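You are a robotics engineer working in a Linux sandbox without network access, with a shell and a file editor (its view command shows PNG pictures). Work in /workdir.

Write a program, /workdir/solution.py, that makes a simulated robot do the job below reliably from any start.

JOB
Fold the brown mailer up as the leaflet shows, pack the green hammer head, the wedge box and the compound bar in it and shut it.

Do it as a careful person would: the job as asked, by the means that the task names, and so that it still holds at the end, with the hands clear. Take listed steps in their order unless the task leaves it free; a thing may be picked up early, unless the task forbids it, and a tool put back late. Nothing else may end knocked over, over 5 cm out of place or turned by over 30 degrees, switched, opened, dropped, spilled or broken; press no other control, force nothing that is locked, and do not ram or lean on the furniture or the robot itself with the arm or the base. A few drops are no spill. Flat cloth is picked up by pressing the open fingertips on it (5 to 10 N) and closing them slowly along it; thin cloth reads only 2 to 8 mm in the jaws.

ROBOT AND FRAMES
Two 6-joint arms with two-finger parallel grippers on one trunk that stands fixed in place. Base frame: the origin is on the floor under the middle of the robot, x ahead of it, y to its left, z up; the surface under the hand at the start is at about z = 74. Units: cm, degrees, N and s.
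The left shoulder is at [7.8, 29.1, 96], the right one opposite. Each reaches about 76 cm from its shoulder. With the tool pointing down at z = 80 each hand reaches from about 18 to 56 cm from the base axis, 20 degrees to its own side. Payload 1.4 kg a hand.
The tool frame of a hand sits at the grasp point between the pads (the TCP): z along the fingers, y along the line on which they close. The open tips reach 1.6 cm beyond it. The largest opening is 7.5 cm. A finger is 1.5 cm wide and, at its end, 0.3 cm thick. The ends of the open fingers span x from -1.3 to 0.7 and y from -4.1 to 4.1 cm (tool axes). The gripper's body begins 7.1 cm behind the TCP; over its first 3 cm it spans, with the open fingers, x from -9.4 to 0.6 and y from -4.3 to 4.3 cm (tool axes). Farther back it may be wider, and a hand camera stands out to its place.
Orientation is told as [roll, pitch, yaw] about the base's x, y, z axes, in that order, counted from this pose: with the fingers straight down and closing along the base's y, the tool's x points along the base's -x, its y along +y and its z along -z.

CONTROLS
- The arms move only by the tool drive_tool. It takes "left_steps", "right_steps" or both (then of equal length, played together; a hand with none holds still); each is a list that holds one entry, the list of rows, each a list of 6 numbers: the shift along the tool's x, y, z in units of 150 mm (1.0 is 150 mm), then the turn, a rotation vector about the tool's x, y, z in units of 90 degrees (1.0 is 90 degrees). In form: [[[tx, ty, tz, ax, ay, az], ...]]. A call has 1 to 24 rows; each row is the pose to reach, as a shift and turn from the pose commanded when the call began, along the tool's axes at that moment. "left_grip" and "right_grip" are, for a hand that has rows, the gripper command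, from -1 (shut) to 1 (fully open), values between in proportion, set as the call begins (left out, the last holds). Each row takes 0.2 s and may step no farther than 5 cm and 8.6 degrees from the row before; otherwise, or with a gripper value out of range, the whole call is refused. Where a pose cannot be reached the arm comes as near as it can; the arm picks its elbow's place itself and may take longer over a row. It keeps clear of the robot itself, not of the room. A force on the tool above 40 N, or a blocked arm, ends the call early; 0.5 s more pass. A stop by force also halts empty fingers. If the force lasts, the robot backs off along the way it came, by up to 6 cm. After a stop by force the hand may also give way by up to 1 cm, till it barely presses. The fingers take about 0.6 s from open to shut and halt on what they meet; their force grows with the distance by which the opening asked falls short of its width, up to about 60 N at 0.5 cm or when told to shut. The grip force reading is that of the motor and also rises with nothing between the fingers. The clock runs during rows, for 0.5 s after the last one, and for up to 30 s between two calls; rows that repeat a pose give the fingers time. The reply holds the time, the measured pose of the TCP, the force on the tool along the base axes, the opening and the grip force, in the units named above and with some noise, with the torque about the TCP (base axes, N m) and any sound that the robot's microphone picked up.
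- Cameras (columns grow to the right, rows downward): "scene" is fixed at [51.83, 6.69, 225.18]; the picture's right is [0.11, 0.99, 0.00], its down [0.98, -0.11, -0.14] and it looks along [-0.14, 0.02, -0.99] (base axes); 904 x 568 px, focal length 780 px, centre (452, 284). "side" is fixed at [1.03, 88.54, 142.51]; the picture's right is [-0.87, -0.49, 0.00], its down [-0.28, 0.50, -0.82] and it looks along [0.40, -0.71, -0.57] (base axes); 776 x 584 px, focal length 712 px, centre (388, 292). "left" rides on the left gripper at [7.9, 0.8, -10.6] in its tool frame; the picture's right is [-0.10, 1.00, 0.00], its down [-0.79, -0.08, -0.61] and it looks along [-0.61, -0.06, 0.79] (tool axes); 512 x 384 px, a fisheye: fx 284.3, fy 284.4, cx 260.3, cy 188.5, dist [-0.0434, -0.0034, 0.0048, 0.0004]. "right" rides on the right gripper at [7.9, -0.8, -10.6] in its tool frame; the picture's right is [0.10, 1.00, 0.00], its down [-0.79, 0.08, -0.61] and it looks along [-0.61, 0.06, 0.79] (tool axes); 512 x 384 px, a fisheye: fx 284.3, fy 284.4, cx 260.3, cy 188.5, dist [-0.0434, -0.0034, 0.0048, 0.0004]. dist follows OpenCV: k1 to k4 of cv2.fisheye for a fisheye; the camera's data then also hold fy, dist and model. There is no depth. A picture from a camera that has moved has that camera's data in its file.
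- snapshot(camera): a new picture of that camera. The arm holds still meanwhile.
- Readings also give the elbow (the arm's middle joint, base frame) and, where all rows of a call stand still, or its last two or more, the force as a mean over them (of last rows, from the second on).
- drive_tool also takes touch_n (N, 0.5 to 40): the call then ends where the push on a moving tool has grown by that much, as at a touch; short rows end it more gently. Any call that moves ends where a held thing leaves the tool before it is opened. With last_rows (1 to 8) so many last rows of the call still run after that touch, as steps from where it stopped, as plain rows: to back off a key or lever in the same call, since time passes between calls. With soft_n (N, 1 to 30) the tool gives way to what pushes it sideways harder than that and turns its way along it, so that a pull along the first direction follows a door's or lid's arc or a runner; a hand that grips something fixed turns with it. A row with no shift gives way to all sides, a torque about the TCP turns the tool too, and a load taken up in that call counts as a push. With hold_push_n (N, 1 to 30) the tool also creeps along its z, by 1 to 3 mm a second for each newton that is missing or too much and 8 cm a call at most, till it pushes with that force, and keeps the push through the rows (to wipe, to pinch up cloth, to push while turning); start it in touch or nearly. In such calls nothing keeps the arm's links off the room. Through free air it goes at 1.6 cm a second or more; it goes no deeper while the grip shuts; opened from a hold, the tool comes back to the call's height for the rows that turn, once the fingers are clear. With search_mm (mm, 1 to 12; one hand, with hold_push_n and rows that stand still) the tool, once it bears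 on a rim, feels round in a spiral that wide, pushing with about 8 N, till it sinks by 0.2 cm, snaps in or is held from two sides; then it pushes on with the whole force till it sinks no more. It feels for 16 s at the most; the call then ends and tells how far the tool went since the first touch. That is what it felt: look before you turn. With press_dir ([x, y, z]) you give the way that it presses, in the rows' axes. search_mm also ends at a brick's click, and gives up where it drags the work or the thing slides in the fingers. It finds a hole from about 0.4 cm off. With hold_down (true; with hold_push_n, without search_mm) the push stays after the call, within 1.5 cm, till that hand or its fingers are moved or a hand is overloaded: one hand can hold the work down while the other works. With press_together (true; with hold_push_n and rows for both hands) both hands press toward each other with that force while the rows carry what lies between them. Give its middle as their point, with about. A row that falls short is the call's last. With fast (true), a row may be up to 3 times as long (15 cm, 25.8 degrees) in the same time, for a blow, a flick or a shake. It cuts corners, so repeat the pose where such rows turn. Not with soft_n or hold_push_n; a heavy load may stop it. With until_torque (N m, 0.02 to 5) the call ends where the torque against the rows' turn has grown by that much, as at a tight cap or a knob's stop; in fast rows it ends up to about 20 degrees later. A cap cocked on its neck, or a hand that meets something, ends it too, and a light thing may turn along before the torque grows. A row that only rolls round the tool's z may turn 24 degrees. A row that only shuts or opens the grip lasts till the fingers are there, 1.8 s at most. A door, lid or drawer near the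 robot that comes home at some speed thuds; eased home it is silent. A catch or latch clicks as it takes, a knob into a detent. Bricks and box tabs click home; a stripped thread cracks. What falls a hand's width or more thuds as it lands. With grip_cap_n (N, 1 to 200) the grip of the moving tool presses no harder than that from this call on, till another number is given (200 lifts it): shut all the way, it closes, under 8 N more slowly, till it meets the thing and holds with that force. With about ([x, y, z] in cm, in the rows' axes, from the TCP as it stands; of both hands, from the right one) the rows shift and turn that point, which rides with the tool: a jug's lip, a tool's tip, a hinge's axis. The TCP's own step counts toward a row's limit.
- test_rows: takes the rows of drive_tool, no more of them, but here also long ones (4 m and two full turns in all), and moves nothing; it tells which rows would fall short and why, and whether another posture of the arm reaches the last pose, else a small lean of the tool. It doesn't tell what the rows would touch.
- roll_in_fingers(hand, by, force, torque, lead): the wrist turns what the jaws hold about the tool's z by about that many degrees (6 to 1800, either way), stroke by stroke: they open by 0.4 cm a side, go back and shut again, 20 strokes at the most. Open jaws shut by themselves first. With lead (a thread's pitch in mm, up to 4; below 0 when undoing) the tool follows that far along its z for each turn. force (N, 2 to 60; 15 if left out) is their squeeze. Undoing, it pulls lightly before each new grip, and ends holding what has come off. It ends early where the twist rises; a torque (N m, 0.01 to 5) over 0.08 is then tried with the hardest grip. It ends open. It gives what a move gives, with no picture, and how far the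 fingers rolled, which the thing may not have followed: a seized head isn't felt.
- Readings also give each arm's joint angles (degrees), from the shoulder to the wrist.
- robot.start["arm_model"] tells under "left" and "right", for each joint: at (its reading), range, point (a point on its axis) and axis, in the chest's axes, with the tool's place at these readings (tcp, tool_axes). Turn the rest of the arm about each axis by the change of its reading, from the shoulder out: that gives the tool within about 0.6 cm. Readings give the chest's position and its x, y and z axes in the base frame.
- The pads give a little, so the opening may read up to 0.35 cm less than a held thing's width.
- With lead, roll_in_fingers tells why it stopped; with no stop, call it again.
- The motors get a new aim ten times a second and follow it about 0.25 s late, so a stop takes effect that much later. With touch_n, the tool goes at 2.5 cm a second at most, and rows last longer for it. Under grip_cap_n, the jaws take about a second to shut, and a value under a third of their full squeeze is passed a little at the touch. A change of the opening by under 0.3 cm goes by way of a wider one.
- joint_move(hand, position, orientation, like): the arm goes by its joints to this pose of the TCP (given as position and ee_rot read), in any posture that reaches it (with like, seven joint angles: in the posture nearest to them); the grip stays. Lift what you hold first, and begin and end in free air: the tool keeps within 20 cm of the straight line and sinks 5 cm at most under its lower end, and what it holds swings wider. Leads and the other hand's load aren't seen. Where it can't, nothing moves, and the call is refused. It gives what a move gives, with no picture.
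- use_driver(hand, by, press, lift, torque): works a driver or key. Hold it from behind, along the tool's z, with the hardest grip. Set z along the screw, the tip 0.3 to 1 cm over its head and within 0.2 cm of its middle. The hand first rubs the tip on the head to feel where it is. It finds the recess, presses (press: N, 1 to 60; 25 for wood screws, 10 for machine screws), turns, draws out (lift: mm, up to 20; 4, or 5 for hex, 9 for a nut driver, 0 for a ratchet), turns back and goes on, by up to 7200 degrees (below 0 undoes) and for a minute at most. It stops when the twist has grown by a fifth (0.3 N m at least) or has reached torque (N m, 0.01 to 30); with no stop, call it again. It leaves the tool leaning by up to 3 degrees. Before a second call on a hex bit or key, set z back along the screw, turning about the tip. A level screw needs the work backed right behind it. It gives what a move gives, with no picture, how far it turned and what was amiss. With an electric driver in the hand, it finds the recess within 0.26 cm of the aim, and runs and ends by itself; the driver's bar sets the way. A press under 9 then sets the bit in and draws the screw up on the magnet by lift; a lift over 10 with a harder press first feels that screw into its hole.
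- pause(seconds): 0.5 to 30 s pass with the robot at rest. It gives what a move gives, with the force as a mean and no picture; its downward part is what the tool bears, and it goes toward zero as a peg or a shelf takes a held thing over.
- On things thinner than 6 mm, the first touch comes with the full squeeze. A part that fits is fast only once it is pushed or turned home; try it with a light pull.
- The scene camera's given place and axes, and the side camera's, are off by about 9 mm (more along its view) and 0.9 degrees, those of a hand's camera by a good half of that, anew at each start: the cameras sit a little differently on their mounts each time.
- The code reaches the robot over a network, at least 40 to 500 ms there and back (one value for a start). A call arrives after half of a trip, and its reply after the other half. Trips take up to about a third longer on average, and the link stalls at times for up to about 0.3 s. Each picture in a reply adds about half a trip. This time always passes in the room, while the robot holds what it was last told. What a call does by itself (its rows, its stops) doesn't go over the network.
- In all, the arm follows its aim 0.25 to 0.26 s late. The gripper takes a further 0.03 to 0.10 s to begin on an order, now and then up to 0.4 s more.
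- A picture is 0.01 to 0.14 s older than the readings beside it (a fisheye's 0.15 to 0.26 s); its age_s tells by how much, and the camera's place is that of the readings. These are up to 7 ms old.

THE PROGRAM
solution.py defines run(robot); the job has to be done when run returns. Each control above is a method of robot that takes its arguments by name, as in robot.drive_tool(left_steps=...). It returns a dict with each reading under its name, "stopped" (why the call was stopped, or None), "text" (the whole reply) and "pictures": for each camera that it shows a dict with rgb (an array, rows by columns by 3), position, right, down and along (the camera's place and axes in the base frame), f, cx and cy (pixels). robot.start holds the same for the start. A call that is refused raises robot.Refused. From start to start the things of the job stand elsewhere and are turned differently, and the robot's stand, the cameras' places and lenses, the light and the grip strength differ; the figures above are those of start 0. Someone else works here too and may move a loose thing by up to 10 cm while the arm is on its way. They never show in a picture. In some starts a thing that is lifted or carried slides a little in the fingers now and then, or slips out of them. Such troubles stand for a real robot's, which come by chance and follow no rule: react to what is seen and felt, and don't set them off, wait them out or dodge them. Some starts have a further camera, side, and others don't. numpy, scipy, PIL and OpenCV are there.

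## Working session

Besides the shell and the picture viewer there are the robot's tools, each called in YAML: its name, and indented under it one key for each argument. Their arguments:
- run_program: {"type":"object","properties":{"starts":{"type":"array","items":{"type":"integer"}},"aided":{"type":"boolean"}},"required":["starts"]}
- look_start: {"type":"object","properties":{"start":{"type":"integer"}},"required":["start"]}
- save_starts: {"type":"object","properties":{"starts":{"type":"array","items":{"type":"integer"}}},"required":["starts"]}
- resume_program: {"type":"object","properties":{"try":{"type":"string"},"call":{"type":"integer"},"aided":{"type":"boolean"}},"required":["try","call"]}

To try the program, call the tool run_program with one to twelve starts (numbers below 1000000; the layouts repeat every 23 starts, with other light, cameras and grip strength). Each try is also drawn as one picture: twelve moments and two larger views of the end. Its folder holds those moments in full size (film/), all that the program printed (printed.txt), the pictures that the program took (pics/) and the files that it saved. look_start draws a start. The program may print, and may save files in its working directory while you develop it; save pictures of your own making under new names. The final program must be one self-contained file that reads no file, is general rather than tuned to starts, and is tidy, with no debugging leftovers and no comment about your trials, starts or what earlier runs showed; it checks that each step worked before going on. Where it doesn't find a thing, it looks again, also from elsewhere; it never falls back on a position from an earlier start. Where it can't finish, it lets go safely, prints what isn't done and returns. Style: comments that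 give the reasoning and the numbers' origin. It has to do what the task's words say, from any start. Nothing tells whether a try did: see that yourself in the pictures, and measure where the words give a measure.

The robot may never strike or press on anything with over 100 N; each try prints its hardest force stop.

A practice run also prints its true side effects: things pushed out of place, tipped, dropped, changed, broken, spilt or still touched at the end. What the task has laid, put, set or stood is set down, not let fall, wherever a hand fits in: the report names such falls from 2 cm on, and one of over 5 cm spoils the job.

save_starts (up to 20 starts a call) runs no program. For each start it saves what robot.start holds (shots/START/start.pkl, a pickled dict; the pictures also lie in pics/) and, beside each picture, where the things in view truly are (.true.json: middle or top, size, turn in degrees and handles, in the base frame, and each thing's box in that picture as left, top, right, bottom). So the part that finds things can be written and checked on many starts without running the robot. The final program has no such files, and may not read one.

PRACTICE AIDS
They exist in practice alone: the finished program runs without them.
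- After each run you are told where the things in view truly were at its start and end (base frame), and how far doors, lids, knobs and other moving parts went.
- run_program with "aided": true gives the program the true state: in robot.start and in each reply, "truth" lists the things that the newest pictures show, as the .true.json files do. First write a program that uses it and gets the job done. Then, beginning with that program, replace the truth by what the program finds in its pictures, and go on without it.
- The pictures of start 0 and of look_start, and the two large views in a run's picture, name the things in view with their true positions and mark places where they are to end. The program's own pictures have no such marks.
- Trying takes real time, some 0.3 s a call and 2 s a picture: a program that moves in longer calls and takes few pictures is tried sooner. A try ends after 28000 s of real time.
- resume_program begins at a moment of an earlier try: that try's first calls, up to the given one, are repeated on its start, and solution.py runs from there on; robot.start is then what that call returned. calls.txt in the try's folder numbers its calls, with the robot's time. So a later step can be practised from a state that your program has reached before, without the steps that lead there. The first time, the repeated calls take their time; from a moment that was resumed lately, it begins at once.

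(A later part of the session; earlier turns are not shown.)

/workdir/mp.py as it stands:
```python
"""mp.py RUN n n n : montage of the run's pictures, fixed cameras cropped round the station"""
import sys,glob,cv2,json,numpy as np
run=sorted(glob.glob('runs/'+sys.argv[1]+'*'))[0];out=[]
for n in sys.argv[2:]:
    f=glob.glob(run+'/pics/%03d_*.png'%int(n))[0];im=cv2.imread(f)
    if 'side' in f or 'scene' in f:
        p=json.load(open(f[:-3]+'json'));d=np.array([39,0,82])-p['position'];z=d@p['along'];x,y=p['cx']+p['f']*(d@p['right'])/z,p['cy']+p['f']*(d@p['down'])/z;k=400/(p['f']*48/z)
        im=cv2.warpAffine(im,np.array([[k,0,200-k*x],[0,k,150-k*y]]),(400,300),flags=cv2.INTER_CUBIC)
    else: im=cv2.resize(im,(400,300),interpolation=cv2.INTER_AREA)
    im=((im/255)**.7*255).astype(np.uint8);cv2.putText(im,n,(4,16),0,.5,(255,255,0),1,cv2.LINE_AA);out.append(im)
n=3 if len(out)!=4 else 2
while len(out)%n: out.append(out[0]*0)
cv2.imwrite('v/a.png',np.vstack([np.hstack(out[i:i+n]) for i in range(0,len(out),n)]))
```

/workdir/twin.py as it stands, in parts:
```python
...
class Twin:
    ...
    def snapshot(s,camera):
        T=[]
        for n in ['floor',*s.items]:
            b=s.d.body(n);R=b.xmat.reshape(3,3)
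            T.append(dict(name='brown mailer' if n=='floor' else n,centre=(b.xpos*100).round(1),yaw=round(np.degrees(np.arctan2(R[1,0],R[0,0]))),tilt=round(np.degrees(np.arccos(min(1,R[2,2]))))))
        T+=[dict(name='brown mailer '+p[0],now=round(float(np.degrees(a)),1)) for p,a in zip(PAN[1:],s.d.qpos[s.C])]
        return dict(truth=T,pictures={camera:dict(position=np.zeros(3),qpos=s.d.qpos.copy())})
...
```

View /workdir/v/a.png

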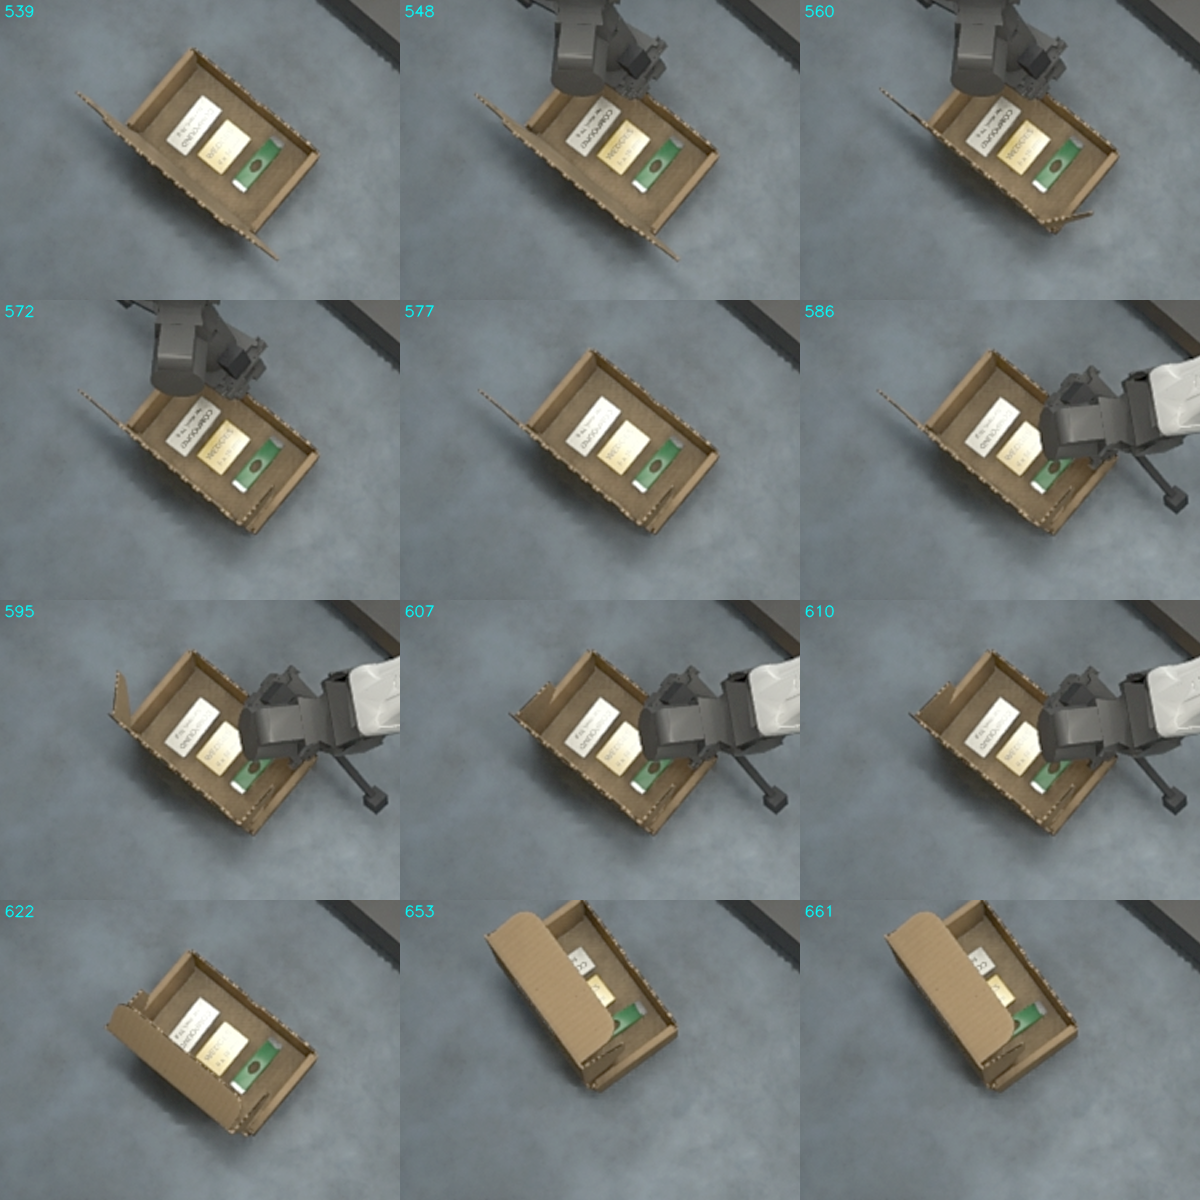

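```bash
cd /workdir && sed -n 1,130p new/h_fold.py
```

```text
# ---- Folding ---------------------------------------------------------------------------------------------------------

# A pose beside the box, from which a hand goes round behind the lid.
BESIDE = (22, 0, 14), grip(45)


def locked(side, rim=82, liner=98):
    """The angles of a side that is rolled in. With the tabs home the rim stays a little short of square."""
    return {side + " wall": 90, side + " rim": rim, side + " liner": liner, side + " front ear": 90,
            side + " back ear": 90}


class Hands(Arranger):
    """Moves in the box's frame, and the hold on the front wall.

    For either hand, u points from the middle of the floor to that hand's side, so one description serves both ends
    of the box. The loose box slides at under 2 N, so one hand holds it while the other folds. `held` is the box's
    pose relative to the holding hand, and `sprung` the angle to which the front wall returns when let go."""

    held = None
    sprung = 75

    def frame(self, h):
        return turn(UP, self.box["yaw"]) * [-SIGN[h], 1, 1]

    def way(self, h, place, axes, force=ZERO, step=2.5, finger=0):
        """A waypoint from the box's frame. With `finger`, place and force are those of a single fingertip that lies
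        so many cm from the jaws' middle."""
        B = self.frame(h)
        arm, force = B @ axes[:, 1] * finger, B @ force
        return Way(self.centre + B @ place - arm, B @ axes * [1, -SIGN[h], 1], np.r_[force, np.cross(arm, force)], step)

    def go(self, h, *ways, **options):
        self.move({h: [self.way(h, *w) for w in ways]}, **options)

    def fly(self, h, *way):
        self.jump(h, self.way(h, *way))

    def lag(self, h):
        """By how much the fingertips fall short of their aim, in the box's frame."""
        return self.frame(h).T @ (self.aim[h].place - self.tip(h)[0])

    def insist(self, h, most, within=0.2, tries=3):
        """Work off the lag by adding the felt load, up to `most` N, to the command."""
        for _ in range(tries):
            if norm(self.lag(h)) < within:
                break
            force = self.load(h)
            force *= min(1, most / norm(force))
            self.move({h: [self.aim[h]._replace(wrench=np.r_[force, self.aim[h].wrench[3:]])]})
        return norm(self.lag(h))

    def trace(self, h, *ways, most=5, extra=ZERO, **options):
        """Follow waypoints one by one, carrying the unforeseen part of the load (up to `most` N) over to the next,
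        so that the soft arm stays on the path. Returns that extra force."""
        for way in ways:
            way = self.way(h, *way)
            self.move({h: [way._replace(wrench=way.wrench + np.r_[extra, ZERO])]}, **options)
            self.follow()
            extra = 0.3 * extra + 0.7 * (self.load(h) - way.wrench[:3])
            extra *= min(1, most / norm(extra))
        return extra

    def hold(self, h, u, v, axes, force=18, height=0.3):
        """Pin the card to the bench with shut fingertips; 18 N resist the 6 N or so that raising a wall takes."""
        p = vec(u, v, height)
        self.go(h, (p + 1.5 * UP, axes), (p + 0.8 * UP, axes), width=0)
        p = p + self.lag(h) * [1, 1, 0]
        self.go(h, (p, axes, ZERO, 0.4), (p, axes, -2 * UP), (p, axes, -force * UP))

    def lift(self, h, by=8):
        p, R = self.aim[h][:2]
        self.move({h: [Way(p, R), Way(p + by * UP, R)]})

    def pinch(self, h, angle, force=0, moment=0, r=2.5):
        """The waypoint for jaws across the front wall, r cm up it, while it stands at `angle`. They press down with
        `force` and bend the wall inward with `moment`. The wrist leans outward to leave room for the other hand."""
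        place = np.interp(r, [2.5, 12], [5, 7]), -6.15 - r * cos(angle), 0.14 + r * sin(angle)
        way = self.way(h, place, grip(28, min(90 - angle, 22), 0), -force * UP)
        return way._replace(wrench=way.wrench + np.r_[ZERO, self.frame("right") @ (-moment * U)])

    def take_front(self, h):
        """Pinch the front wall with this hand. One layer of card reads about 0.2 cm."""
        if self.pincher == h:
            return
        if self.pincher:
            self.let_go()
            self.see()
        angle = self.box["front"]
        self.expect({"front": 86})
        self.jump(h, self.pinch(h, 82, r=12))
        self.move({h: [self.pinch(h, angle, r=8.5)]}, width=7, rest=1, grip_cap_n=200)
        self.move({h: [self.pinch(h, angle)]})
        self.go(h, width=0, rest=1)
        self.move({h: [self.pinch(h, 86, 2, 6)]})
        require(0.08 < self.opening(h) < 0.7, "the fingers missed the front wall")
        self.pincher, self.sprung = h, max(angle, 74)

    def let_go(self, angle=87):
        """Release the front wall, if it is held, and slide the jaws off it upward."""
        if h := self.pincher:
            self.follow()
            self.pincher = self.held = None
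            self.expect({"front": self.sprung})
            self.move({h: [self.pinch(h, angle)]})
            self.move({h: [self.pinch(h, angle)] * 2 + [self.pinch(h, 87, r=12)]}, width=4.5)

    def bring(self, h, *pose):
        """Slide the box by its front wall to a station and end with hand h holding it. A box that is turned far from
        that hand is carried by the other, whose wrist reaches it better."""
        goal = self.station(*pose)
        if not self.lies_at(goal, 1.8, 3):
            skew = wrap(self.box["yaw"] + 90)
            carrier = h if SIGN[h] * skew < 10 else OTHER[h]
            self.take_front(carrier)
            self.box.update(zip(POSE, goal))
            self.held = None
            self.move({carrier: [self.pinch(carrier, 85)]})
            self.insist(carrier, 4, 0.7, 2)
        self.take_front(h)

    def anchor(self, h, *pose):
        """Hold the box down at a station with 13 N and look where it has come to lie."""
        self.bring(h, *pose)
        self.move({h: [self.pinch(h, 87, 13, 6)]})
        self.see()
        p, R = self.tip(h)
        self.held = turn(UP, -self.box["yaw"]) @ (self.centre - p), self.box["yaw"] - heading(R[:, 1])
```

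```bash
cd /workdir && sed -n 520,843p new/h_fold.py
```

```text
        easier once the other one holds the walls."""
        h = min(self.loose_sides(), key=lambda side: self.roll(side) > 30 and not self.stands(side))
        self.anchor(OTHER[h], 38, -SIGN[h] / 2, -90)
        wall, roll, stood = self.box[h + " wall"], self.roll(h), self.stands(h)
        self.clicks = 0
        if stood:
            self.pinch_side(h)
        elif roll < 50:
            self.expect(locked(h, 42, 10))
            self.raise_side(h, wall, roll)
            self.straighten(h)
            self.crease_rim(h)
            self.roll_in(h, 95)
        else:
            self.expect(locked(h, 45, 70))
            self.catch_side(h, max(wall, 20))
            self.straighten(h)
            self.roll_in(h, 110)
        self.latch(h)
        self.park(h)
        if self.clicks < 2:
            # Tabs that stick just short of their slots can hold a side up for a while. Without both clicks, it only
            # counts as locked once it has stayed up through a second latching.
            self.see()
            if not (stood and self.stands(h)):
                return
        self.sprung = 86
        self.fast.update(locked(h))


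class Lid(Walls):
    """Folds the wings and the tuck flap and shuts the lid."""

    def on_lid(self, lid, u, s, out=0):
        """The point s cm up the lid and `out` cm outside it, with the lid `lid` degrees from upright."""
        return vec(u, 6.15, 6.85) + turn(U, lid) @ (0, out, s)

    def lean(self):
        """The lid's angle from upright. A lean of the back wall counts 1.55 times, (6.7 + 12) / 12, at the lid's
        end."""
        return self.box["lid"] + 1.55 * (self.box["back"] - 90)

    def swing_wing(self, h, to=105):
        """Pinch a wing and turn it forward about its crease as far as the wrist goes; it springs back to about 55."""

        def at(angle, moment=0, out=0):
            R = grip(42, 0, 0, angle)
            way = self.way(h, self.on_lid(0, 9.2, 7.6) + turn(UP, -angle) @ (3.4 * U) - out * R[:, 2], R)
            return way._replace(wrench=np.r_[ZERO, SIGN[h] * moment * UP])

        self.jump(h, at(0, out=7))
        self.move({h: [at(0, out=6), at(0)]}, width=7.5, grip_cap_n=200)
        self.go(h, width=0, rest=2)
        self.move({h: [at(a, 22) for a in stages(0, to, 8)]})
        self.note("swung", h)
        self.move({h: [at(to - 20, 12), at(58)]})
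        self.move({h: [at(58)] * 2 + [at(58, out=7)]}, width=5)
        self.note("let", h)

    def squeeze_wing(self, h):
        """Fold a wing flat onto the lid, so that it rests square and will pass inside the side wall. With one finger
        behind the lid, the other pushes the wing round; then the jaws close on both."""
        R = grip(66, 0, 0, 8)
        rest = self.box["lid"] + 2 * (self.box["back"] - 90)

        def at(angle, width=6.8, share=1):
            force, lean = blend(angle, {50: (0, 0), 75: (2, 1), 100: (4.5, -1), 130: (4.5, -3)})
            along, normal = vec(cos(angle), -sin(angle), 0), vec(-sin(angle), -cos(angle), 0)
            push = force * share * vec(normal[0], min(normal[1], 0), 0)
            return self.on_lid(rest + lean, 9.2,
                               6.8) + 4.4 * along - 0.3 * normal + width / 2 * turn(UP, -8) @ V, R, push, 1.5

        self.fly(h, at(50)[0] + (6, 0, 1), R)
        self.go(h, at(50), at(70), width=6.8, grip_cap_n=200)
        self.trace(h, at(85), at(100), most=3)
        self.note("w100", h)
        self.trace(h, at(113, 6), at(125, 6), width=6, most=3)
        self.trace(h, at(130, 4), width=4, most=3)
        self.note("w125", h)
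        self.go(h, (self.on_lid(rest - 2, 6.4, 6.8, -0.6), R, -2 * U, 1), width=1, rest=3)
        self.note("w165", h)
        place = at(100, 6.5)[0]
        self.go(h, at(130, 5, 0), (place, R), (place + (8, 0, 2), R), width=6.5)
        self.note("winged", h)

    def fold_wing(self, h):
        self.anchor(OTHER[h], 38, 0, -90)
        if self.lean() < -4:
            self.prop(h)
            self.unprop(h)
        if self.box[h + " wing"] < 35:
            self.expect({h + " wing": 55})
            self.swing_wing(h)
            self.see()
            require(self.box[h + " wing"] > 35, "the wing slipped out of the fingers")
        self.expect({h + " wing": 91})
        self.squeeze_wing(h)
        self.park(h)

    def bend_flap(self, h, to=70):
        """Pinch the tuck flap and bend it, so that it rests at about 38 degrees and can be pushed from above."""

        def at(angle, moment=0, out=0):
            R = grip(55, angle, 0)
            way = self.way(h, self.on_lid(-3 - angle / 14, 4, 12) + turn(U, angle) @ (3 * UP) - out * R[:, 2], R)
            return way._replace(wrench=np.r_[self.frame(h) @ (moment / 10 * V), self.frame("right") @ (moment * U)])

        self.anchor(OTHER[h], 38, 0, -90)
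        self.expect({"flap": 38})
        self.jump(h, at(0, out=9))
        self.move({h: [at(0, out=8), at(0)]}, width=7.5)
        self.go(h, width=0, rest=2)
        self.move({h: [at(a, 32) for a in stages(0, to, 8)]})
        self.note("flap", h)
        self.move({h: [at(to - 20, 16), at(to / 2)]})
        self.move({h: [at(to / 2)] * 2 + [at(to / 2, out=9)]}, width=5)
        self.park(h)
        self.let_go()
        self.park(*SIGN)

    def backstop(self, force=0, out=0):
        """Shut fingertips behind the back wall, which keep the box from sliding away while it is shut."""
        return vec(3 + 4 * out, 7 + min(out, 1.5), 5 + out), grip(58, 0, -90, -4), -force * V

    def straddled(self, h):
        """The angles of lid and flap, reckoned from the two fingertips that lie on them."""
        (p, R), B = self.tip(h), self.frame(h)
        tips = [B.T @ (p + s * self.opening(h) / 2 * R[:, 1] - self.centre) - self.on_lid(0, 0, 0) for s in (1, -1)]
        front, back = sorted(tips, key=lambda tip: tip[1])
        lid = wrap(heading(back[1:]) - 90)
        flap = turn(U, -lid) @ front - 12 * UP
        return lid, wrap(heading(flap[1:]) - 90)

    def tuck(self, h):
        """Bring the lid down to 66 degrees with one finger on it and the other on the flap. The flap has to be bent
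        by 101 degrees to pass inside the front wall, and meets the wings at 115."""

        def at(lid, flap, width=7.2):
            """The front finger on the flap, with the force that balances the springs of both creases (0.52 and 1.05
            N cm per degree, up to their yield). `excess` is the moment about the lid's crease that a push square to
            the flap has too much."""
            lid = max(lid, min(open_lid, 52))
            r = np.interp(flap, [70, 105], [4.8, 4.2])
            R, moment = turn(U, lid + flap), np.clip(0.52 * (flap - open_flap), 0, 21.5)
            excess = moment * (r + 12 * cos(flap)) / r - np.clip(1.05 * (lid - open_lid), 0, 42)
            # The hand turns with the lid; pads that had to slide on the card would hold it back.
            lean = max(np.interp(lid + flap, [60, 115], [0, -20]), lid - 42)
            if flap < 100:
                force = R @ vec(0, -moment / r, -excess / (12 * sin(flap)))
            else:
                force = -moment / r * R @ V + excess / 8 * turn(U, lid) @ V
            axes = grip(np.interp(lid + flap, [50, 130], [50, 25]), lean, 0)
            return self.on_lid(lid, 0, 12) + R @ (0, 0.45, r), axes, force, 1.2, -width / 2 * np.sign(axes[1, 1])

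        open_lid, open_flap = self.lean(), self.box["flap"]
        self.expect({"lid": 37, "flap": 62})
        place, *rest = at(open_lid, open_flap)
        self.fly(h, place + (2, -1, 3.5 + 3 * (open_lid > 20)), *rest)
        self.go(h, width=7.2, rest=2)
        bent = [open_flap + share * (92 - open_flap) for share in (0, 0.07, 0.22, 0.44, 0.72, 1)]
        self.go(h, at(open_lid, bent[0]), at(open_lid / 2 + 8, bent[1]), at(15, bent[2]))
        extra = self.trace(h, at(21, bent[3]), at(22, bent[4]), at(22, bent[5]), at(22, 97), most=4)
        self.note("s1", self.frame(h).T @ extra, h)
        extra = self.trace(h, at(23, 102, 6), width=6, most=4, extra=extra)
        self.note("s1", self.frame(h).T @ extra, h)
        for push, lids in ((1, (30, 38)), (2.5, (44, 51, 56, 62, 66))):
            self.go(OTHER[h], self.backstop(push))
            for lid in lids:
                extra = self.trace(h, at(lid, 106, 6), most=6, extra=extra)
                felt, flap = self.straddled(h)
                # The flap lies about 5 degrees beyond what is felt, by the fingertip's thickness.
                extra = extra + self.frame(h) @ (0.1 * (104 - flap) * V)
                self.note("s2", lid, felt, flap, self.frame(h).T @ extra, h)
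                require(lid < 51 or felt > 32 and flap < 116, "a wing does not go in")
                require(lid != 51 or flap > 96, "the flap does not bend far enough")

    def shut(self):
        """Tuck the flap in, unless it is in already, and press the lid home with about 10 N."""

        def press(lid, lean, force, width=7.5, out=0.3):
            axes = grip(22, lean, 0)
            return self.on_lid(lid, 0, 6.6, out), axes, -force * UP, 0.5, width / 2 * np.sign(axes[1, 1])

        h, lid = "right", self.lean()
        self.fly("left", *BESIDE)
        self.go("left", self.backstop(out=4), self.backstop(out=1), width=0)
        if lid > 58 and self.box["flap"] > 80:
            place, *rest = press(lid, 0, 0)
            self.fly(h, place + 7 * UP, *rest)
            self.go("left", self.backstop())
            self.go(h, (place + UP, rest[0], ZERO, 2, rest[-1]), (place, *rest), width=7.5)
        else:
            self.tuck(h)
            for force in (8, 10, 12):
                self.move({h: [self.way(h, *press(72, 6, force, 6))], "left": [self.way("left", *self.backstop())]})
                if self.straddled(h)[0] > 64:
                    break
        self.note("s4", h)
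        self.expect({"back": 91, "lid": 91, "flap": 88})
        self.go(h, press(77, -4, 9), press(83, -12, 10), press(90, -12, 11), width=7.5, rest=2)
        self.note("s5", h)
        self.lift(h, 5)
        self.go("left", self.backstop(out=4))


class Folder(Lid):
    """The job from beginning to end. `goal` is the step in hand."""

    goal = "find the mailer and the three things"

    def pack(self, name):
        """Carry a thing to the box, lift it over the side wall (7 cm high), set it down in its place and look at it."""
        self.set_aside(name)
        grasp, R = self.pick(name, [25]), grip(0, 25)
        h = grasp.hand
        u = -SIGN[h] * THINGS[name].slot
        spot = self.centre + self.frame(h) @ (21, -1.5, 0)
        beside = Grasp(h, spot, wrap(self.box["yaw"] + 90 - bearing(h, spot)), 25, 0)
        self.move({h: [clasp(Grasp(h, *(a + (b - a) * t for a, b in zip(grasp[1:], beside[1:]))), 3.3)
                       for t in np.linspace(0, 1, 7)]})
        self.go(h, ((17, -1.5, 9), R), ((u, -1.5, 9), R), ((u, 0, 7.5), R), ((u, 0.2, 2.5), R))
        self.note("over", h)
        self.put(h, name, self.way(h, (u, 0.2, 0.6), R))
        self.go(h, ((u, -4, 12), R), ((u, -4.5, 16), grip(0, 12)))
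        span = np.arange(-13, 13, 0.25)
        score, x, y, yaw = search_thing(self.shoot(h), THINGS[name], self.box["x"] + span, self.box["y"] + span,
                                        self.free)
        self.note("inside", name, score, x, y, yaw)
        self.go(h, ((22, -4.5, 16), R))
        require(score > 0.3, f"the {name} is not seen in the mailer")
        self.things[name] = vec(x, y, TABLE), yaw

    def packed(self, name):
        """Whether a thing was last seen between the walls."""
        return (abs((self.things[name][0] - self.centre) @ self.frame("right")) < (9.5, 6, 1)).all()

    def retreat(self):
        """Set down what is carried, take the pressure off, open the jaws and draw both hands clear."""
        self.expect({"front": self.sprung} if self.pincher else {})
        self.pincher = self.held = None
        for h in SIGN:
            if self.jaws[h] == 0 and self.opening(h) > 1.5:
                p, R = self.tip(h)
                with suppress(Trouble):
                    self.move({h: [Way(vec(*p[:2], TABLE + 0.7), R, step=1)]})
            p, R = self.tip(h)
            for away in (6 * UP - 8 * R[:, 2], -5 * R[:, 2], 4 * UP)[:3 * (p[2] < 93)]:
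                with suppress(Trouble):
                    self.move({h: [Way(p, R)]})
                    self.move({h: [Way(p, R), Way(p, R), Way(p + away, R)]}, width=7 * (self.opening(h) > 0.08),
                              grip_cap_n=200)
                    break
        self.park(*SIGN)

    def achieve(self, goal, done, action, *arguments):
        """Do an action until a look shows that it is `done`, five times at most."""
        self.goal = goal
        for tries in range(5):
            if done(tries):
                return
            try:
                action(*arguments)
            except Trouble as trouble:
                print(f"Trouble with the step '{goal}': {trouble}.")
                self.retreat()
                for name in THINGS.keys() & arguments:
                    self.seek(name)
            if "front" in self.fast:
                self.find_blank()
            else:
                self.see()
        require(done(5), "five tries did not do it")

    def bend(self, least, panels, action, *arguments):
        """Work creases until they rest above `least` degrees; each further try settles for a degree less."""
        self.achieve("fold the " + " and the ".join(panels),
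                     lambda tries: min(self.box[name] for name in panels) > least - tries, action, *arguments)

    def prepare(self):
        """Calibrate, clear the work place and lay the blank there with its front wall toward the robot."""
        self.calibrate(LEANS)
        self.survey()
        for name in THINGS:
            self.achieve(f"clear the {name} away", lambda tries: self.aside(*self.things[name]), self.set_aside, name)
        self.achieve("slide the mailer to where both hands reach it", lambda tries: self.lies_at(self.front_station()),
                     self.lay_out, tuple(self.front_station()))
        # A second round of views ties the calibration to the place where the folding is done.
        self.calibrate(LEANS[1::2])

    def erect(self):
        """The leaflet's first steps. The limits lie some 10 to 20 degrees under where a good fold comes to rest."""
        self.bend(30, ["front"], self.raise_front)
        self.bend(62, ["front"], self.crease_front)
        self.bend(18, ["back"], self.raise_back)
        self.bend(65, ["back"], self.crease_back)
        for h in SIGN:
            self.bend(62, [h + " back ear", h + " front ear"], self.fold_ears, h)
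        self.achieve("lock the first side", lambda tries: len(self.loose_sides()) < 2, self.lock_side)
        self.achieve("lock the second side", lambda tries: not self.loose_sides(), self.lock_side)
        self.let_go()
        self.see()

    def close(self):
        """The leaflet's last steps: wings, flap and lid. A wing under 87 degrees would land on the rim."""
        if self.box["lid"] < 22:
            for h in SIGN:
                self.bend(88.5, [h + " wing"], self.fold_wing, h)
            self.bend(29, ["flap"], self.bend_flap, "right")
        if self.pincher:
            self.let_go()
            self.see()
        self.goal = "shut the lid"
        self.shut()

    def is_shut(self):
        """Whether the lid lies level to 4 degrees with the hands off it; only a flap that is tucked in holds it so."""
        return self.box["back"] + self.box["lid"] > 176 and self.box["flap"] > 75

    def job(self):
        self.prepare()
        self.erect()
        for name in THINGS:
            self.achieve(f"pack the {name}", lambda tries: self.packed(name), self.pack, name)
        self.achieve("shut the lid", lambda tries: self.is_shut(), self.close)
```

```bash
cd /workdir && sed -n 575,660p runs/107_start713/calls.txt | tr '\n' ';'; echo; cat mk.py; ls runs/107_start713/pics | grep png | sort -n | awk -F_ '$1>605' | tr '\n' ' '
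```

```text
575 688.0 s drive_tool;576 688.1 s snapshot;577 688.3 s snapshot;578 689.7 s joint_move;579 691.3 s drive_tool;580 692.8 s drive_tool;581 695.4 s drive_tool;582 697.2 s drive_tool;583 699.5 s drive_tool;584 700.6 s joint_move;585 701.9 s drive_tool;586 704.1 s drive_tool;587 705.5 s joint_move;588 705.7 s snapshot;589 705.9 s snapshot;590 706.1 s snapshot;591 707.8 s joint_move;592 710.4 s drive_tool;593 711.8 s joint_move;594 713.0 s drive_tool;595 715.6 s drive_tool;596 716.8 s drive_tool;597 717.9 s drive_tool;598 718.9 s drive_tool;599 719.8 s drive_tool;600 721.5 s drive_tool;601 723.0 s drive_tool;602 724.4 s drive_tool;603 725.5 s drive_tool;604 726.8 s drive_tool;605 728.3 s drive_tool;606 729.7 s drive_tool;607 731.1 s drive_tool;608 731.9 s drive_tool;609 732.8 s drive_tool;610 734.0 s drive_tool;611 734.9 s drive_tool;612 735.9 s drive_tool;613 737.9 s drive_tool;614 739.3 s drive_tool;615 741.4 s drive_tool;616 742.8 s joint_move;617 744.3 s joint_move;618 744.5 s snapshot;619 744.6 s snapshot;620 744.9 s snapshot;621 747.1 s joint_move;622 748.2 s drive_tool;623 749.0 s drive_tool;624 750.4 s drive_tool;625 751.7 s joint_move;626 751.8 s snapshot;627 752.0 s snapshot;628 752.2 s snapshot;629 753.7 s joint_move;630 754.6 s drive_tool;631 755.4 s drive_tool;632 756.8 s drive_tool;633 758.1 s joint_move;634 758.2 s snapshot;635 758.4 s snapshot;636 758.6 s snapshot;637 760.2 s joint_move;638 761.0 s drive_tool;639 761.8 s drive_tool;640 763.3 s drive_tool;641 764.6 s joint_move;642 764.7 s snapshot;643 764.9 s snapshot;644 765.0 s snapshot;645 766.6 s joint_move;646 767.4 s drive_tool;647 768.3 s drive_tool;648 769.7 s drive_tool;649 771.0 s joint_move;650 771.1 s snapshot;651 771.4 s snapshot;652 771.6 s snapshot;
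"""mk.py CLASS body [run call]"""
import sys,glob,pickle,base64
st=''
if len(sys.argv)>3:
    S=pickle.load(open(glob.glob('runs/'+sys.argv[3])[0]+'/shots.pkl','rb'))['states'];st='STATE=%r\n'%base64.b64encode([z for n,t,z in S if n==int(sys.argv[4])][-1])
open('solution.py','w').write(''.join(open(f).read() for f in sorted(glob.glob('new/[a-y]_*.py')))+'\nBASE=%s\n'%sys.argv[1]+open('dev2.py').read()+st+'\nL,R="left","right"\ndef exp(d):\n    %s\n'%sys.argv[2])
607_scene.png 608_right.png 610_scene.png 611_right.png 622_scene.png 623_left.png 624_right.png 653_scene.png 654_left.png 655_right.png 661_scene.png 662_left.png 663_right.png 669_scene.png 670_left.png 671_right.png 677_scene.png 678_left.png 679_right.png 685_scene.png 686_left.png 687_right.png 
```

```bash
cd /workdir && cat new/c_arm.py
```

```text
# ---- Moving the soft arms --------------------------------------------------------------------------------------------

# The fingertips' middle in the tool's frame, about 1.5 cm beyond the TCP. All moves are planned for this point.
TIP = {"left": np.array([-0.1, 0, 1.45]), "right": np.array([-0.1, 0, 1.58])}

# The joints act as springs (N m per degree), which makes about 2.5 N/cm at the fingertips. The force reading is
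# mostly friction, so forces are set by commanding beyond the contact and are felt from how far the joints trail.
STIFFNESS = np.array([72, 72, 72, 13, 12, 10]) * RAD

# Bending of the gears that the motors do not read, in degrees per N m.
SAG = np.array([0, 0.04, 0.04, 0.3, 0.3, 0])


def posture(hand, tip, R, width):
    return arm_balls(hand, joints_for(hand, tip - R @ TIP[hand], R), width)


def leeway(hand, tip, R):
    """One figure for the room that a pose leaves: cm to the robot's body, with 4 degrees to a joint limit as 1 cm."""
    spare = margin(hand, tip - R @ TIP[hand], R) / 4
    return spare if spare < 0 else min(spare, trunk_gap(posture(hand, tip, R, 4)))


def sag(hand, q):
    """How far each joint bends under the links beyond it (masses in kg, estimated from their size)."""
    p, R, P, A = chain(hand, q)
    masses = [(1.4, (P[1] + P[2]) / 2), (1.0, (P[2] + P[3]) / 2),
              (0.45, 0.2 * P[3] + 0.8 * P[4] + 5 * SIGN[hand] * A[4]),
              (0.4, P[5]), (0.7, p + R @ [-4.2, 0, -9.5])]
    torque = np.zeros(6)
    for k, (m, c) in enumerate(masses, 2):
        r = c - P[:k]
        torque[:k] += 0.0981 * m * (r[:, 0] * A[:k, 1] - r[:, 1] * A[:k, 0])
    return SAG * torque


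class Trouble(Exception):
    """A step did not go as planned; the caller backs off, looks and tries again."""

    pass


def require(condition, otherwise):
    if not condition:
        raise Trouble(otherwise)


class Arm:
    """Translates between the pose that the motors read and the true one. `fix` holds what the calibration finds: six
    joint offsets, the shift of the arm's foot and its tilt about x and y."""

    def __init__(self, hand):
        self.hand = hand
        self.fix = np.zeros(11)
        self.foot = FOOT[hand]

    def real(self, p, R):
        """The true pose for a reading."""
        q = joints_for(self.hand, p, R)
        p, R, _, _ = chain(self.hand, q + self.fix[:6] + sag(self.hand, q))
        B = spin([*self.fix[9:], 0])
        return self.foot + self.fix[6:9] + B @ (p - self.foot), B @ R

    def read(self, p, R, push=None):
        """The command that brings the tool to a true pose and lets it bear on the work with `push` (N, N cm)."""
        B = spin([*self.fix[9:], 0]).T
        q = joints_for(self.hand, self.foot + B @ (p - self.foot - self.fix[6:9]), B @ R)
        if q is None:
            raise Trouble(f"the {self.hand} hand does not reach {p.round(1)}")
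        q = q - self.fix[:6] - sag(self.hand, q)
        if push is not None:
            p, R, P, A = chain(self.hand, q)
            q = q + (np.cross(A, p + R @ TIP[self.hand] - P) @ push[:3] + A @ push[3:]) / 100 / STIFFNESS
        # A few degrees beyond a joint's range are given up; the first three joints then keep the tip in its place.
        inside = np.clip(q, Q_LOW + 1, Q_HIGH - 1)
        require(abs(q - inside).max() < 15, f"the {self.hand} arm's joints do not go to {q.round(0)}")
        if (q != inside).any():
            p, R = chain(self.hand, q)[:2]
            q, tip = inside, p + R @ TIP[self.hand]
            for _ in range(3):
                p, R, P, A = chain(self.hand, q)
                q[:3] += np.linalg.solve(np.cross(A, tip - P)[:3].T, tip - p - R @ TIP[self.hand]) / RAD
        return chain(self.hand, q)[:2]


# A waypoint: the fingertips' true place, the tool's axes, the force and moment that they are to exert there, and the
# longest row (cm per 0.2 s) on the way to it.
Way = namedtuple("Way", "place axes wrench step", defaults=(np.zeros(6), 2.5))


class Rig:
    """Moves the arms. `order` is the pose last commanded, `aim` the waypoint that it stands for and `jaws` the
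    opening last asked for."""

    jaws = dict.fromkeys(SIGN, 7.5)

    def __init__(self, robot):
        self.robot = robot
        self.last = robot.start
        self.arm = {h: Arm(h) for h in SIGN}
        self.order, self.aim, self.clicks = {}, {}, 0
        self.forget(SIGN)

    def forget(self, hands):
        """Start afresh from the measured poses, as the robot does after a stop."""
        for h in hands:
            self.order[h], self.aim[h] = self.reading(h), Way(*self.tip(h))

    def reading(self, h):
        return np.array(self.last[h + "_position"]), from_rpy(self.last[h + "_ee_rot"])

    def opening(self, h):
        return self.last[h + "_gripper_width"]

    def tip(self, h):
        p, R = self.arm[h].real(*self.reading(h))
        return p + R @ TIP[h], R

    def load(self, h):
        """The force with which the fingertips push, from how far the joints trail their command."""
        q = joints_for(h, *self.reading(h))
        p, R, P, A = chain(h, q)
        J = np.cross(A, p + R @ TIP[h] - P) / 100
        torque = (joints_for(h, *self.order[h]) - q) * STIFFNESS - A @ self.aim[h].wrench[3:] / 100
        return np.linalg.lstsq(J / STIFFNESS[:, None] ** 0.5, torque / STIFFNESS ** 0.5, rcond=None)[0]

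    def balls(self, h):
        return posture(h, *self.tip(h), self.opening(h))

    def call(self, control, **arguments):
        try:
            self.last = control(**arguments)
        except self.robot.Refused as refusal:
            raise Trouble(str(refusal)) from None
        self.clicks += self.last["text"].count("click")
        if self.last["stopped"]:
            self.forget(SIGN)
            raise Trouble(self.last["stopped"])

    def jump(self, h, way):
        """Go to a waypoint through free air."""
        p, R = self.arm[h].read(way.place - way.axes @ TIP[h], way.axes)
        self.call(self.robot.joint_move, hand=h, position=p.tolist(), orientation=to_rpy(R).tolist())
        self.order[h] = p, R
        self.aim[h] = Way(way.place, way.axes)

    def between(self, h, a, b, t):
        place, R = midway(a, b, t)
        return self.arm[h].read(place - R @ TIP[h], R, a.wrench + t * (b.wrench - a.wrench))

    def move(self, paths, width=None, rest=0, **options):
        """Play {hand: waypoints} together. `width` is the opening in cm, and `rest` adds rows that stand still."""
        paths = {h: [self.aim[h], *path] for h, path in paths.items()}
        poses = {h: [] for h in paths}
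        for k in range(1, max(map(len, paths.values()))):
            legs = {h: (path[min(k - 1, len(path) - 1)], path[min(k, len(path) - 1)]) for h, path in paths.items()}
            # Forces build up by 6 N a row at most, and rows stay under the limits of 5 cm and 8.6 degrees.
            n = max(1, *(int(norm(b.place - a.place) / b.step + 0.95) for a, b in legs.values()),
                    *(int(norm((b.wrench - a.wrench)[:3]) / 6 + 0.95) for a, b in legs.values()))
            while True:
                rows = {h: [self.between(h, a, b, i / n) for i in range(1, n + 1)] for h, (a, b) in legs.items()}
                size = max(max(norm(q - p) / 4.8, norm(rotvec(R.T @ S)) / 8.4) for h in rows
                           for (p, R), (q, S) in zip([[self.order[h], *poses[h]][-1], *rows[h]], rows[h]))
                if size <= 1:
                    break
                n = int(n * size) + 1
            for h in rows:
                poses[h] += rows[h]
        for h in poses:
            poses[h] += [poses[h][-1] if poses[h] else self.order[h]] * rest
        aims = {**self.aim, **{h: path[-1] for h, path in paths.items()}}
        self.jaws = {**self.jaws, **{h: width for h in poses if width is not None}}
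        self.drive(poses, {**options, **{h + "_grip": width / 3.75 - 1 for h in poses if width is not None}})
        self.aim = aims

    def drive(self, poses, options, patience=2):
        """Send commanded poses as rows, 24 to a call."""
        while count := max(map(len, poses.values())):
            steps = {h
                     + "_steps": [[np.r_[S.T @ (p - q) / 15, rotvec(S.T @ R) / 90].tolist() for p, R in poses[h][:24]]]
                     for h, (q, S) in self.order.items() if h in poses}
            both = {h: poses.get(h, [self.order[h]] * count) for h in SIGN}
            try:
                self.call(self.robot.drive_tool, **steps, **options)
            except Trouble as trouble:
                # Two stops need not mean harm: joint friction can lift the force reading to the limit, and card that
                # springs out of parted jaws counts as a lost thing. Ease back into the row; a third stop is final.
                jolt = re.search(r"row (\d+) \((\w+) hand\): the (force on the tool|held thing left)", str(trouble))
                if not (jolt and patience) or "held" in jolt[3] and self.jaws[jolt[2]] == 0:
                    raise
                row, patience = int(jolt[1]) - 1, patience - 1
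                options.pop("grip_cap_n", None)
                poses = {h: [midway(self.order[h], rows[row], t / 5) for t in range(1, 5)] + rows[row:]
                         for h, rows in both.items()}
            else:
                self.order.update({h: rows[:24][-1] for h, rows in poses.items()})
                poses = {h: rows[24:] for h, rows in poses.items()}
                if stuck := re.search(r"(\w+) hand out of reach.*can't take that pose", self.last["text"]):
                    self.forget([stuck[1]])
                    raise Trouble("the arm cannot go on from its posture")
                # A row in passing may fall short, but not the last one. The command then ends that much nearer.
                if short := re.search(rf"(\w+) hand out of reach[^(]*\b{min(count, 24)}\b.*short by ([\d.]+) cm",
                                      self.last["text"]):
                    order, reading = self.order[short[1]], self.reading(short[1])
                    self.order[short[1]] = midway(order, reading, min(1, float(short[2]) / norm(order[0] - reading[0])))
                    raise Trouble("a pose was out of reach")
```

```bash
cd /workdir && cat dev2.py; cat fin.py | head -60; ls runs/107_start713/film; python3 mp.py 107_start713 622 623 624 653 654 655
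```

```text
import pickle, traceback, zlib, base64
np.set_printoptions(precision=1, suppress=True, linewidth=200, legacy='1.25')
NOTES = ['']; _print = print
LONG = {'front wall': 'front', 'back wall': 'back', 'lid': 'lid', 'tuck flap': 'flap'}
for _s in SIGN:
    LONG.update({f'{_s} {a}': f'{_s} {b}' for a, b in (('front ear', 'front ear'), ('back ear', 'back ear'), ('outer wall', 'wall'), ('wall top', 'rim'), ('inner wall', 'liner'), ('lid wing', 'wing'))})
def brief(n): return n[:2] if ' ' not in n else n[0].upper() + {'wall': 'w', 'rim': 'r', 'liner': 'l', 'wing': 'g', 'front ear': 'fe', 'back ear': 'be'}[n.split(' ', 1)[1]]
class Spy:
    def __init__(s, robot): s.r = robot; s.start = robot.start; s.Refused = robot.Refused; s.log = []; s.true = dict(FLAT); s.items = {}; s.pics = []; s.fresh = set()
    def __getattr__(s, name):
        def f(**kw):
            try: r = getattr(s.r, name)(**kw)
            except s.Refused as e: print('   REFUSED', name, str(e)[:200]); raise
            s.log.append((name, kw, {k: v for k, v in r.items() if k != 'pictures'}))
            for l in r['text'].split('\n'):
                if l and not l.startswith(('left_', 'right_', 'chest', 'clock', 'taken')) and 'joints allow' not in l and 'stops so far' not in l: print('   >>', l[:160])
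            if name == 'snapshot':
                s.pics.append(r['pictures'][kw['camera']])
                for t in r.get('truth', ()):
                    if t['name'] == 'brown mailer': s.true.update(x=t['centre'][0], y=t['centre'][1], z=t['centre'][2] - 74.1, yaw=t['yaw'], tilt=t['tilt']); s.fresh.add('x')
                    elif 'mailer' not in t['name']: s.items[t['name']] = (*t['centre'], t['yaw'], t['tilt'])
                    elif 'now' in t and t['name'][13:] in LONG: s.true[LONG[t['name'][13:]]] = t['now']; s.fresh.add(LONG[t['name'][13:]])
            return r
        return f
class Dev(BASE):
    def __init__(s, robot):
        if STATE:
            Rig.__init__(s, robot); s.__dict__.update(pickle.loads(zlib.decompress(base64.b64decode(STATE)))); s.aim = {h: Way(*w) for h, w in s.aim.items()}; robot.true.update(s.truth0)
            for h in SIGN: s.arm[h].fix = s.fix[h]
        else: super().__init__(robot)
        s.shots = []; s.shown = {}; s.states = []
    def shoot(s, *cameras):
        s.robot.fresh = set(); views = super().shoot(*cameras)
        pics = [{**p, 'rgb': cv2.imencode('.png', np.asarray(p['rgb'], np.uint8))[1]} for p in s.robot.pics[-len(cameras):]] if KEEP else [{**p, 'rgb': None} for p in s.robot.pics[-len(cameras):]]
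        s.robot.pics = []
        s.shots.append(dict(tag='/'.join(f.name for f in traceback.extract_stack()[-5:-1]), clock=s.last['clock'], call=len(s.robot.log), cams=cameras, pics=pics, poses=[(v.place, v.axes, v.cast) for v in views],
                            balls=np.vstack([s.balls(h) for h in SIGN]), box=dict(s.box), true=dict(s.robot.true), fresh=s.robot.fresh, items=dict(s.robot.items)))
        return views
    def gauge(s):
        T = s.robot.true; G = s.G; p = G[0] + turn(UP, G[2]) @ (vec(T['x'], T['y'], 0) - G[1])
        return {**{k: T[k] for k in NAMES[1:]}, 'x': p[0], 'y': p[1], 'yaw': T['yaw'] + G[2]}
    def calibrate(s, leans):
        super().calibrate(leans); T = s.robot.true
        s.turns = getattr(s, 'turns', []) + [wrap(s.box['yaw'] - T['yaw'])]
        s.G = s.centre, vec(T['x'], T['y'], 0), np.mean(s.turns)
    def see(s, *a):
        before, unsure = dict(s.box), dict(s.unsure)
        try: super().see(*a)
        finally: g = s.gauge(); s.shots[-1].update(box=before, unsure=unsure, gauge=g, seen=dict(s.box), used=1, fast=dict(s.fast))
        s.note('SEE', len(s.shots) - 1, s.cost, *['!%s %.1f' % (brief(k), s.box[k]) for k in g if (k in POSE or k in s.robot.fresh) and abs(wrap(s.box[k] - g[k])) > {'x': .5, 'y': .5, 'yaw': 2}.get(k, 5)])
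    def note(s, *a):
        if a[-1] in ('left', 'right') if isinstance(a[-1], str) else 0: a = *a[:-1], s.lag(a[-1]), s.opening(a[-1])
        T = s.robot.true; ch = {k: T[k] for k in NAMES[1:] if abs(T[k] - s.shown.get(k, 0)) > 2}; s.shown.update(ch)
        print(' ', *[round(float(x), 2) if isinstance(x, (float, np.floating)) else x for x in a], '| t%.0f' % s.last['clock'], '%g %g %g' % (T['x'], T['y'], T['yaw']) * (a[0] in ('SEE', 'stroke')), *['%s=%.0f' % (brief(k), v) for k, v in ch.items()])
    def keep(s, tag):
        d = {k: v for k, v in s.__dict__.items() if k not in ('robot', 'last', 'shots', 'states', 'shown', 'note', 'pack')}
        d.update(aim={h: tuple(w) for h, w in s.aim.items()}, sightings=[], arm=None, fix={h: s.arm[h].fix for h in SIGN}, truth0=dict(s.robot.true)); del d['arm']
        s.states.append((len(s.robot.log), tag, zlib.compress(pickle.dumps(d)))); print('#%d' % len(s.robot.log), tag)
    def achieve(s, goal, done, action, *a):
        super().achieve(goal, done, lambda *a: (s.keep(' '.join([action.__name__, *map(str, a)])), action(*a)), *a)
    def shut(s): s.keep('shut'); super().shut()
    def read_box(s, views):
        s.cost, box = super().read_box(views); return s.cost, box
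    def save(s):
        pickle.dump(dict(shots=s.shots, states=s.states, **{k: getattr(s, k, None) for k in ('placings', 'trusted', 'mount', 'cast', 'obstacles', 'brink', 'free', 'edge', 'things')}, fix={h: s.arm[h].fix for h in SIGN}), open('shots.pkl', 'wb'))
KEEP = False; VISION = False; STATE = None
def run(robot):
    global print
    print = lambda *a: NOTES.append(' '.join(map(str, a)))
    spy = Spy(robot); d = Dev(spy)
    try: exp(d)
    except Exception as e: print('FAIL', getattr(d, 'goal', 0), repr(e)[:200], [(f.name, f.lineno) for f in traceback.extract_tb(e.__traceback__)][2:])
    finally: open('notes.txt', 'w').write('\n'.join(NOTES) + '\n'); _print(NOTES[-1]); d.save(); pickle.dump(spy.log, open('log.pkl', 'wb'))
def peek(d):
    note = d.note
    def f(*a): d.shoot(*d.fixed, *SIGN); note(*a); print("      stale:", *[k for k in ("front", "back") if k not in d.robot.fresh]) if {"front", "back"} - d.robot.fresh else 0
    d.note = f
def peek2(d, *tags):
    note = d.note
    def f(*a):
        if str(a[0]).split()[0] in tags: d.shoot(*d.fixed, *SIGN)
        note(*a)
    d.note = f
"""fin.py : the final solution.py from the parts, without the notes"""
import glob,re
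s=''.join(open(f).read() for f in sorted(glob.glob('new/[a-z]_*.py')))
s=re.sub(r'^ *self\.note\(.*\n','',s,flags=re.M);compile(s,'s','exec');open('solution.py','w').write(s)
print(s.count('\n'),'lines;',sum(len(l)>120 for l in s.split('\n')),'long')
00_0s.png
01_61s.png
02_135s.png
03_234s.png
04_339s.png
05_416s.png
06_523s.png
07_634s.png
08_674s.png
09_706s.png
10_758s.png
11_772s.png
```

View /workdir/v/a.png

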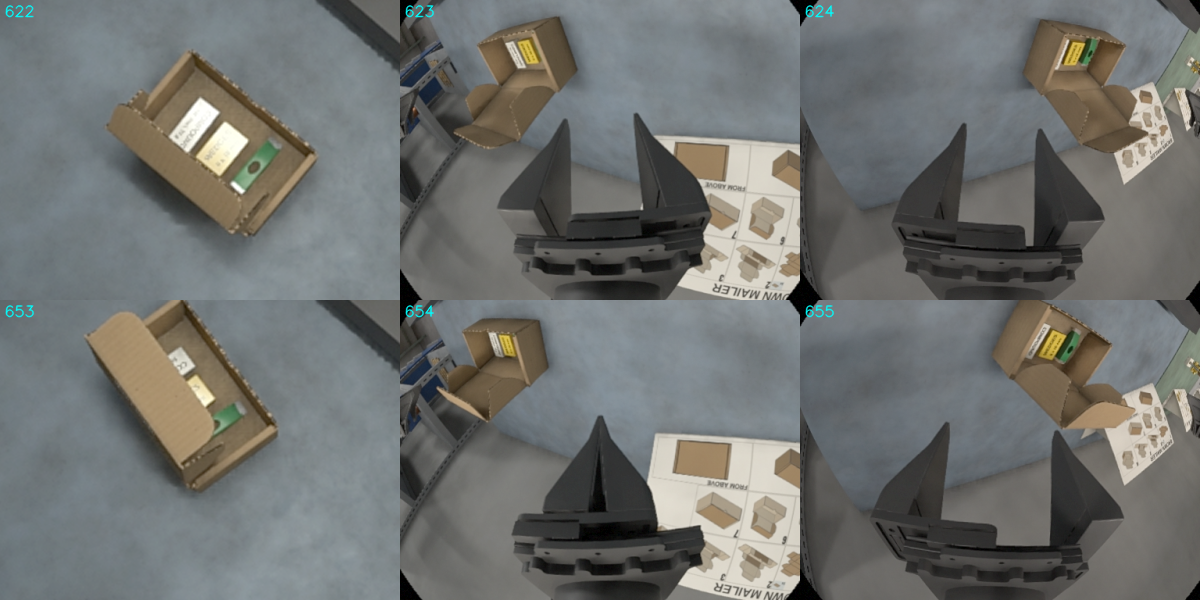

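```bash
cd /workdir && cat > solution.py <<'E'
def run(robot):
    seen = {}
    for c in ("scene", "side", "left", "right"):
        r = robot.snapshot(camera=c)
        for t in r.get("truth", ()):
            seen[t["name"]] = t
    for n, t in seen.items():
        if n == "brown mailer": print(n, t["centre"], t["yaw"], t["tilt"])
        elif "now" in t and any(k in n for k in ("lid", "flap", "back wall")): print(n, t["now"])
    print({k: r[k] for k in ("left_position", "right_position", "right_gripper_width")})
E
```

```text
(no output)
```

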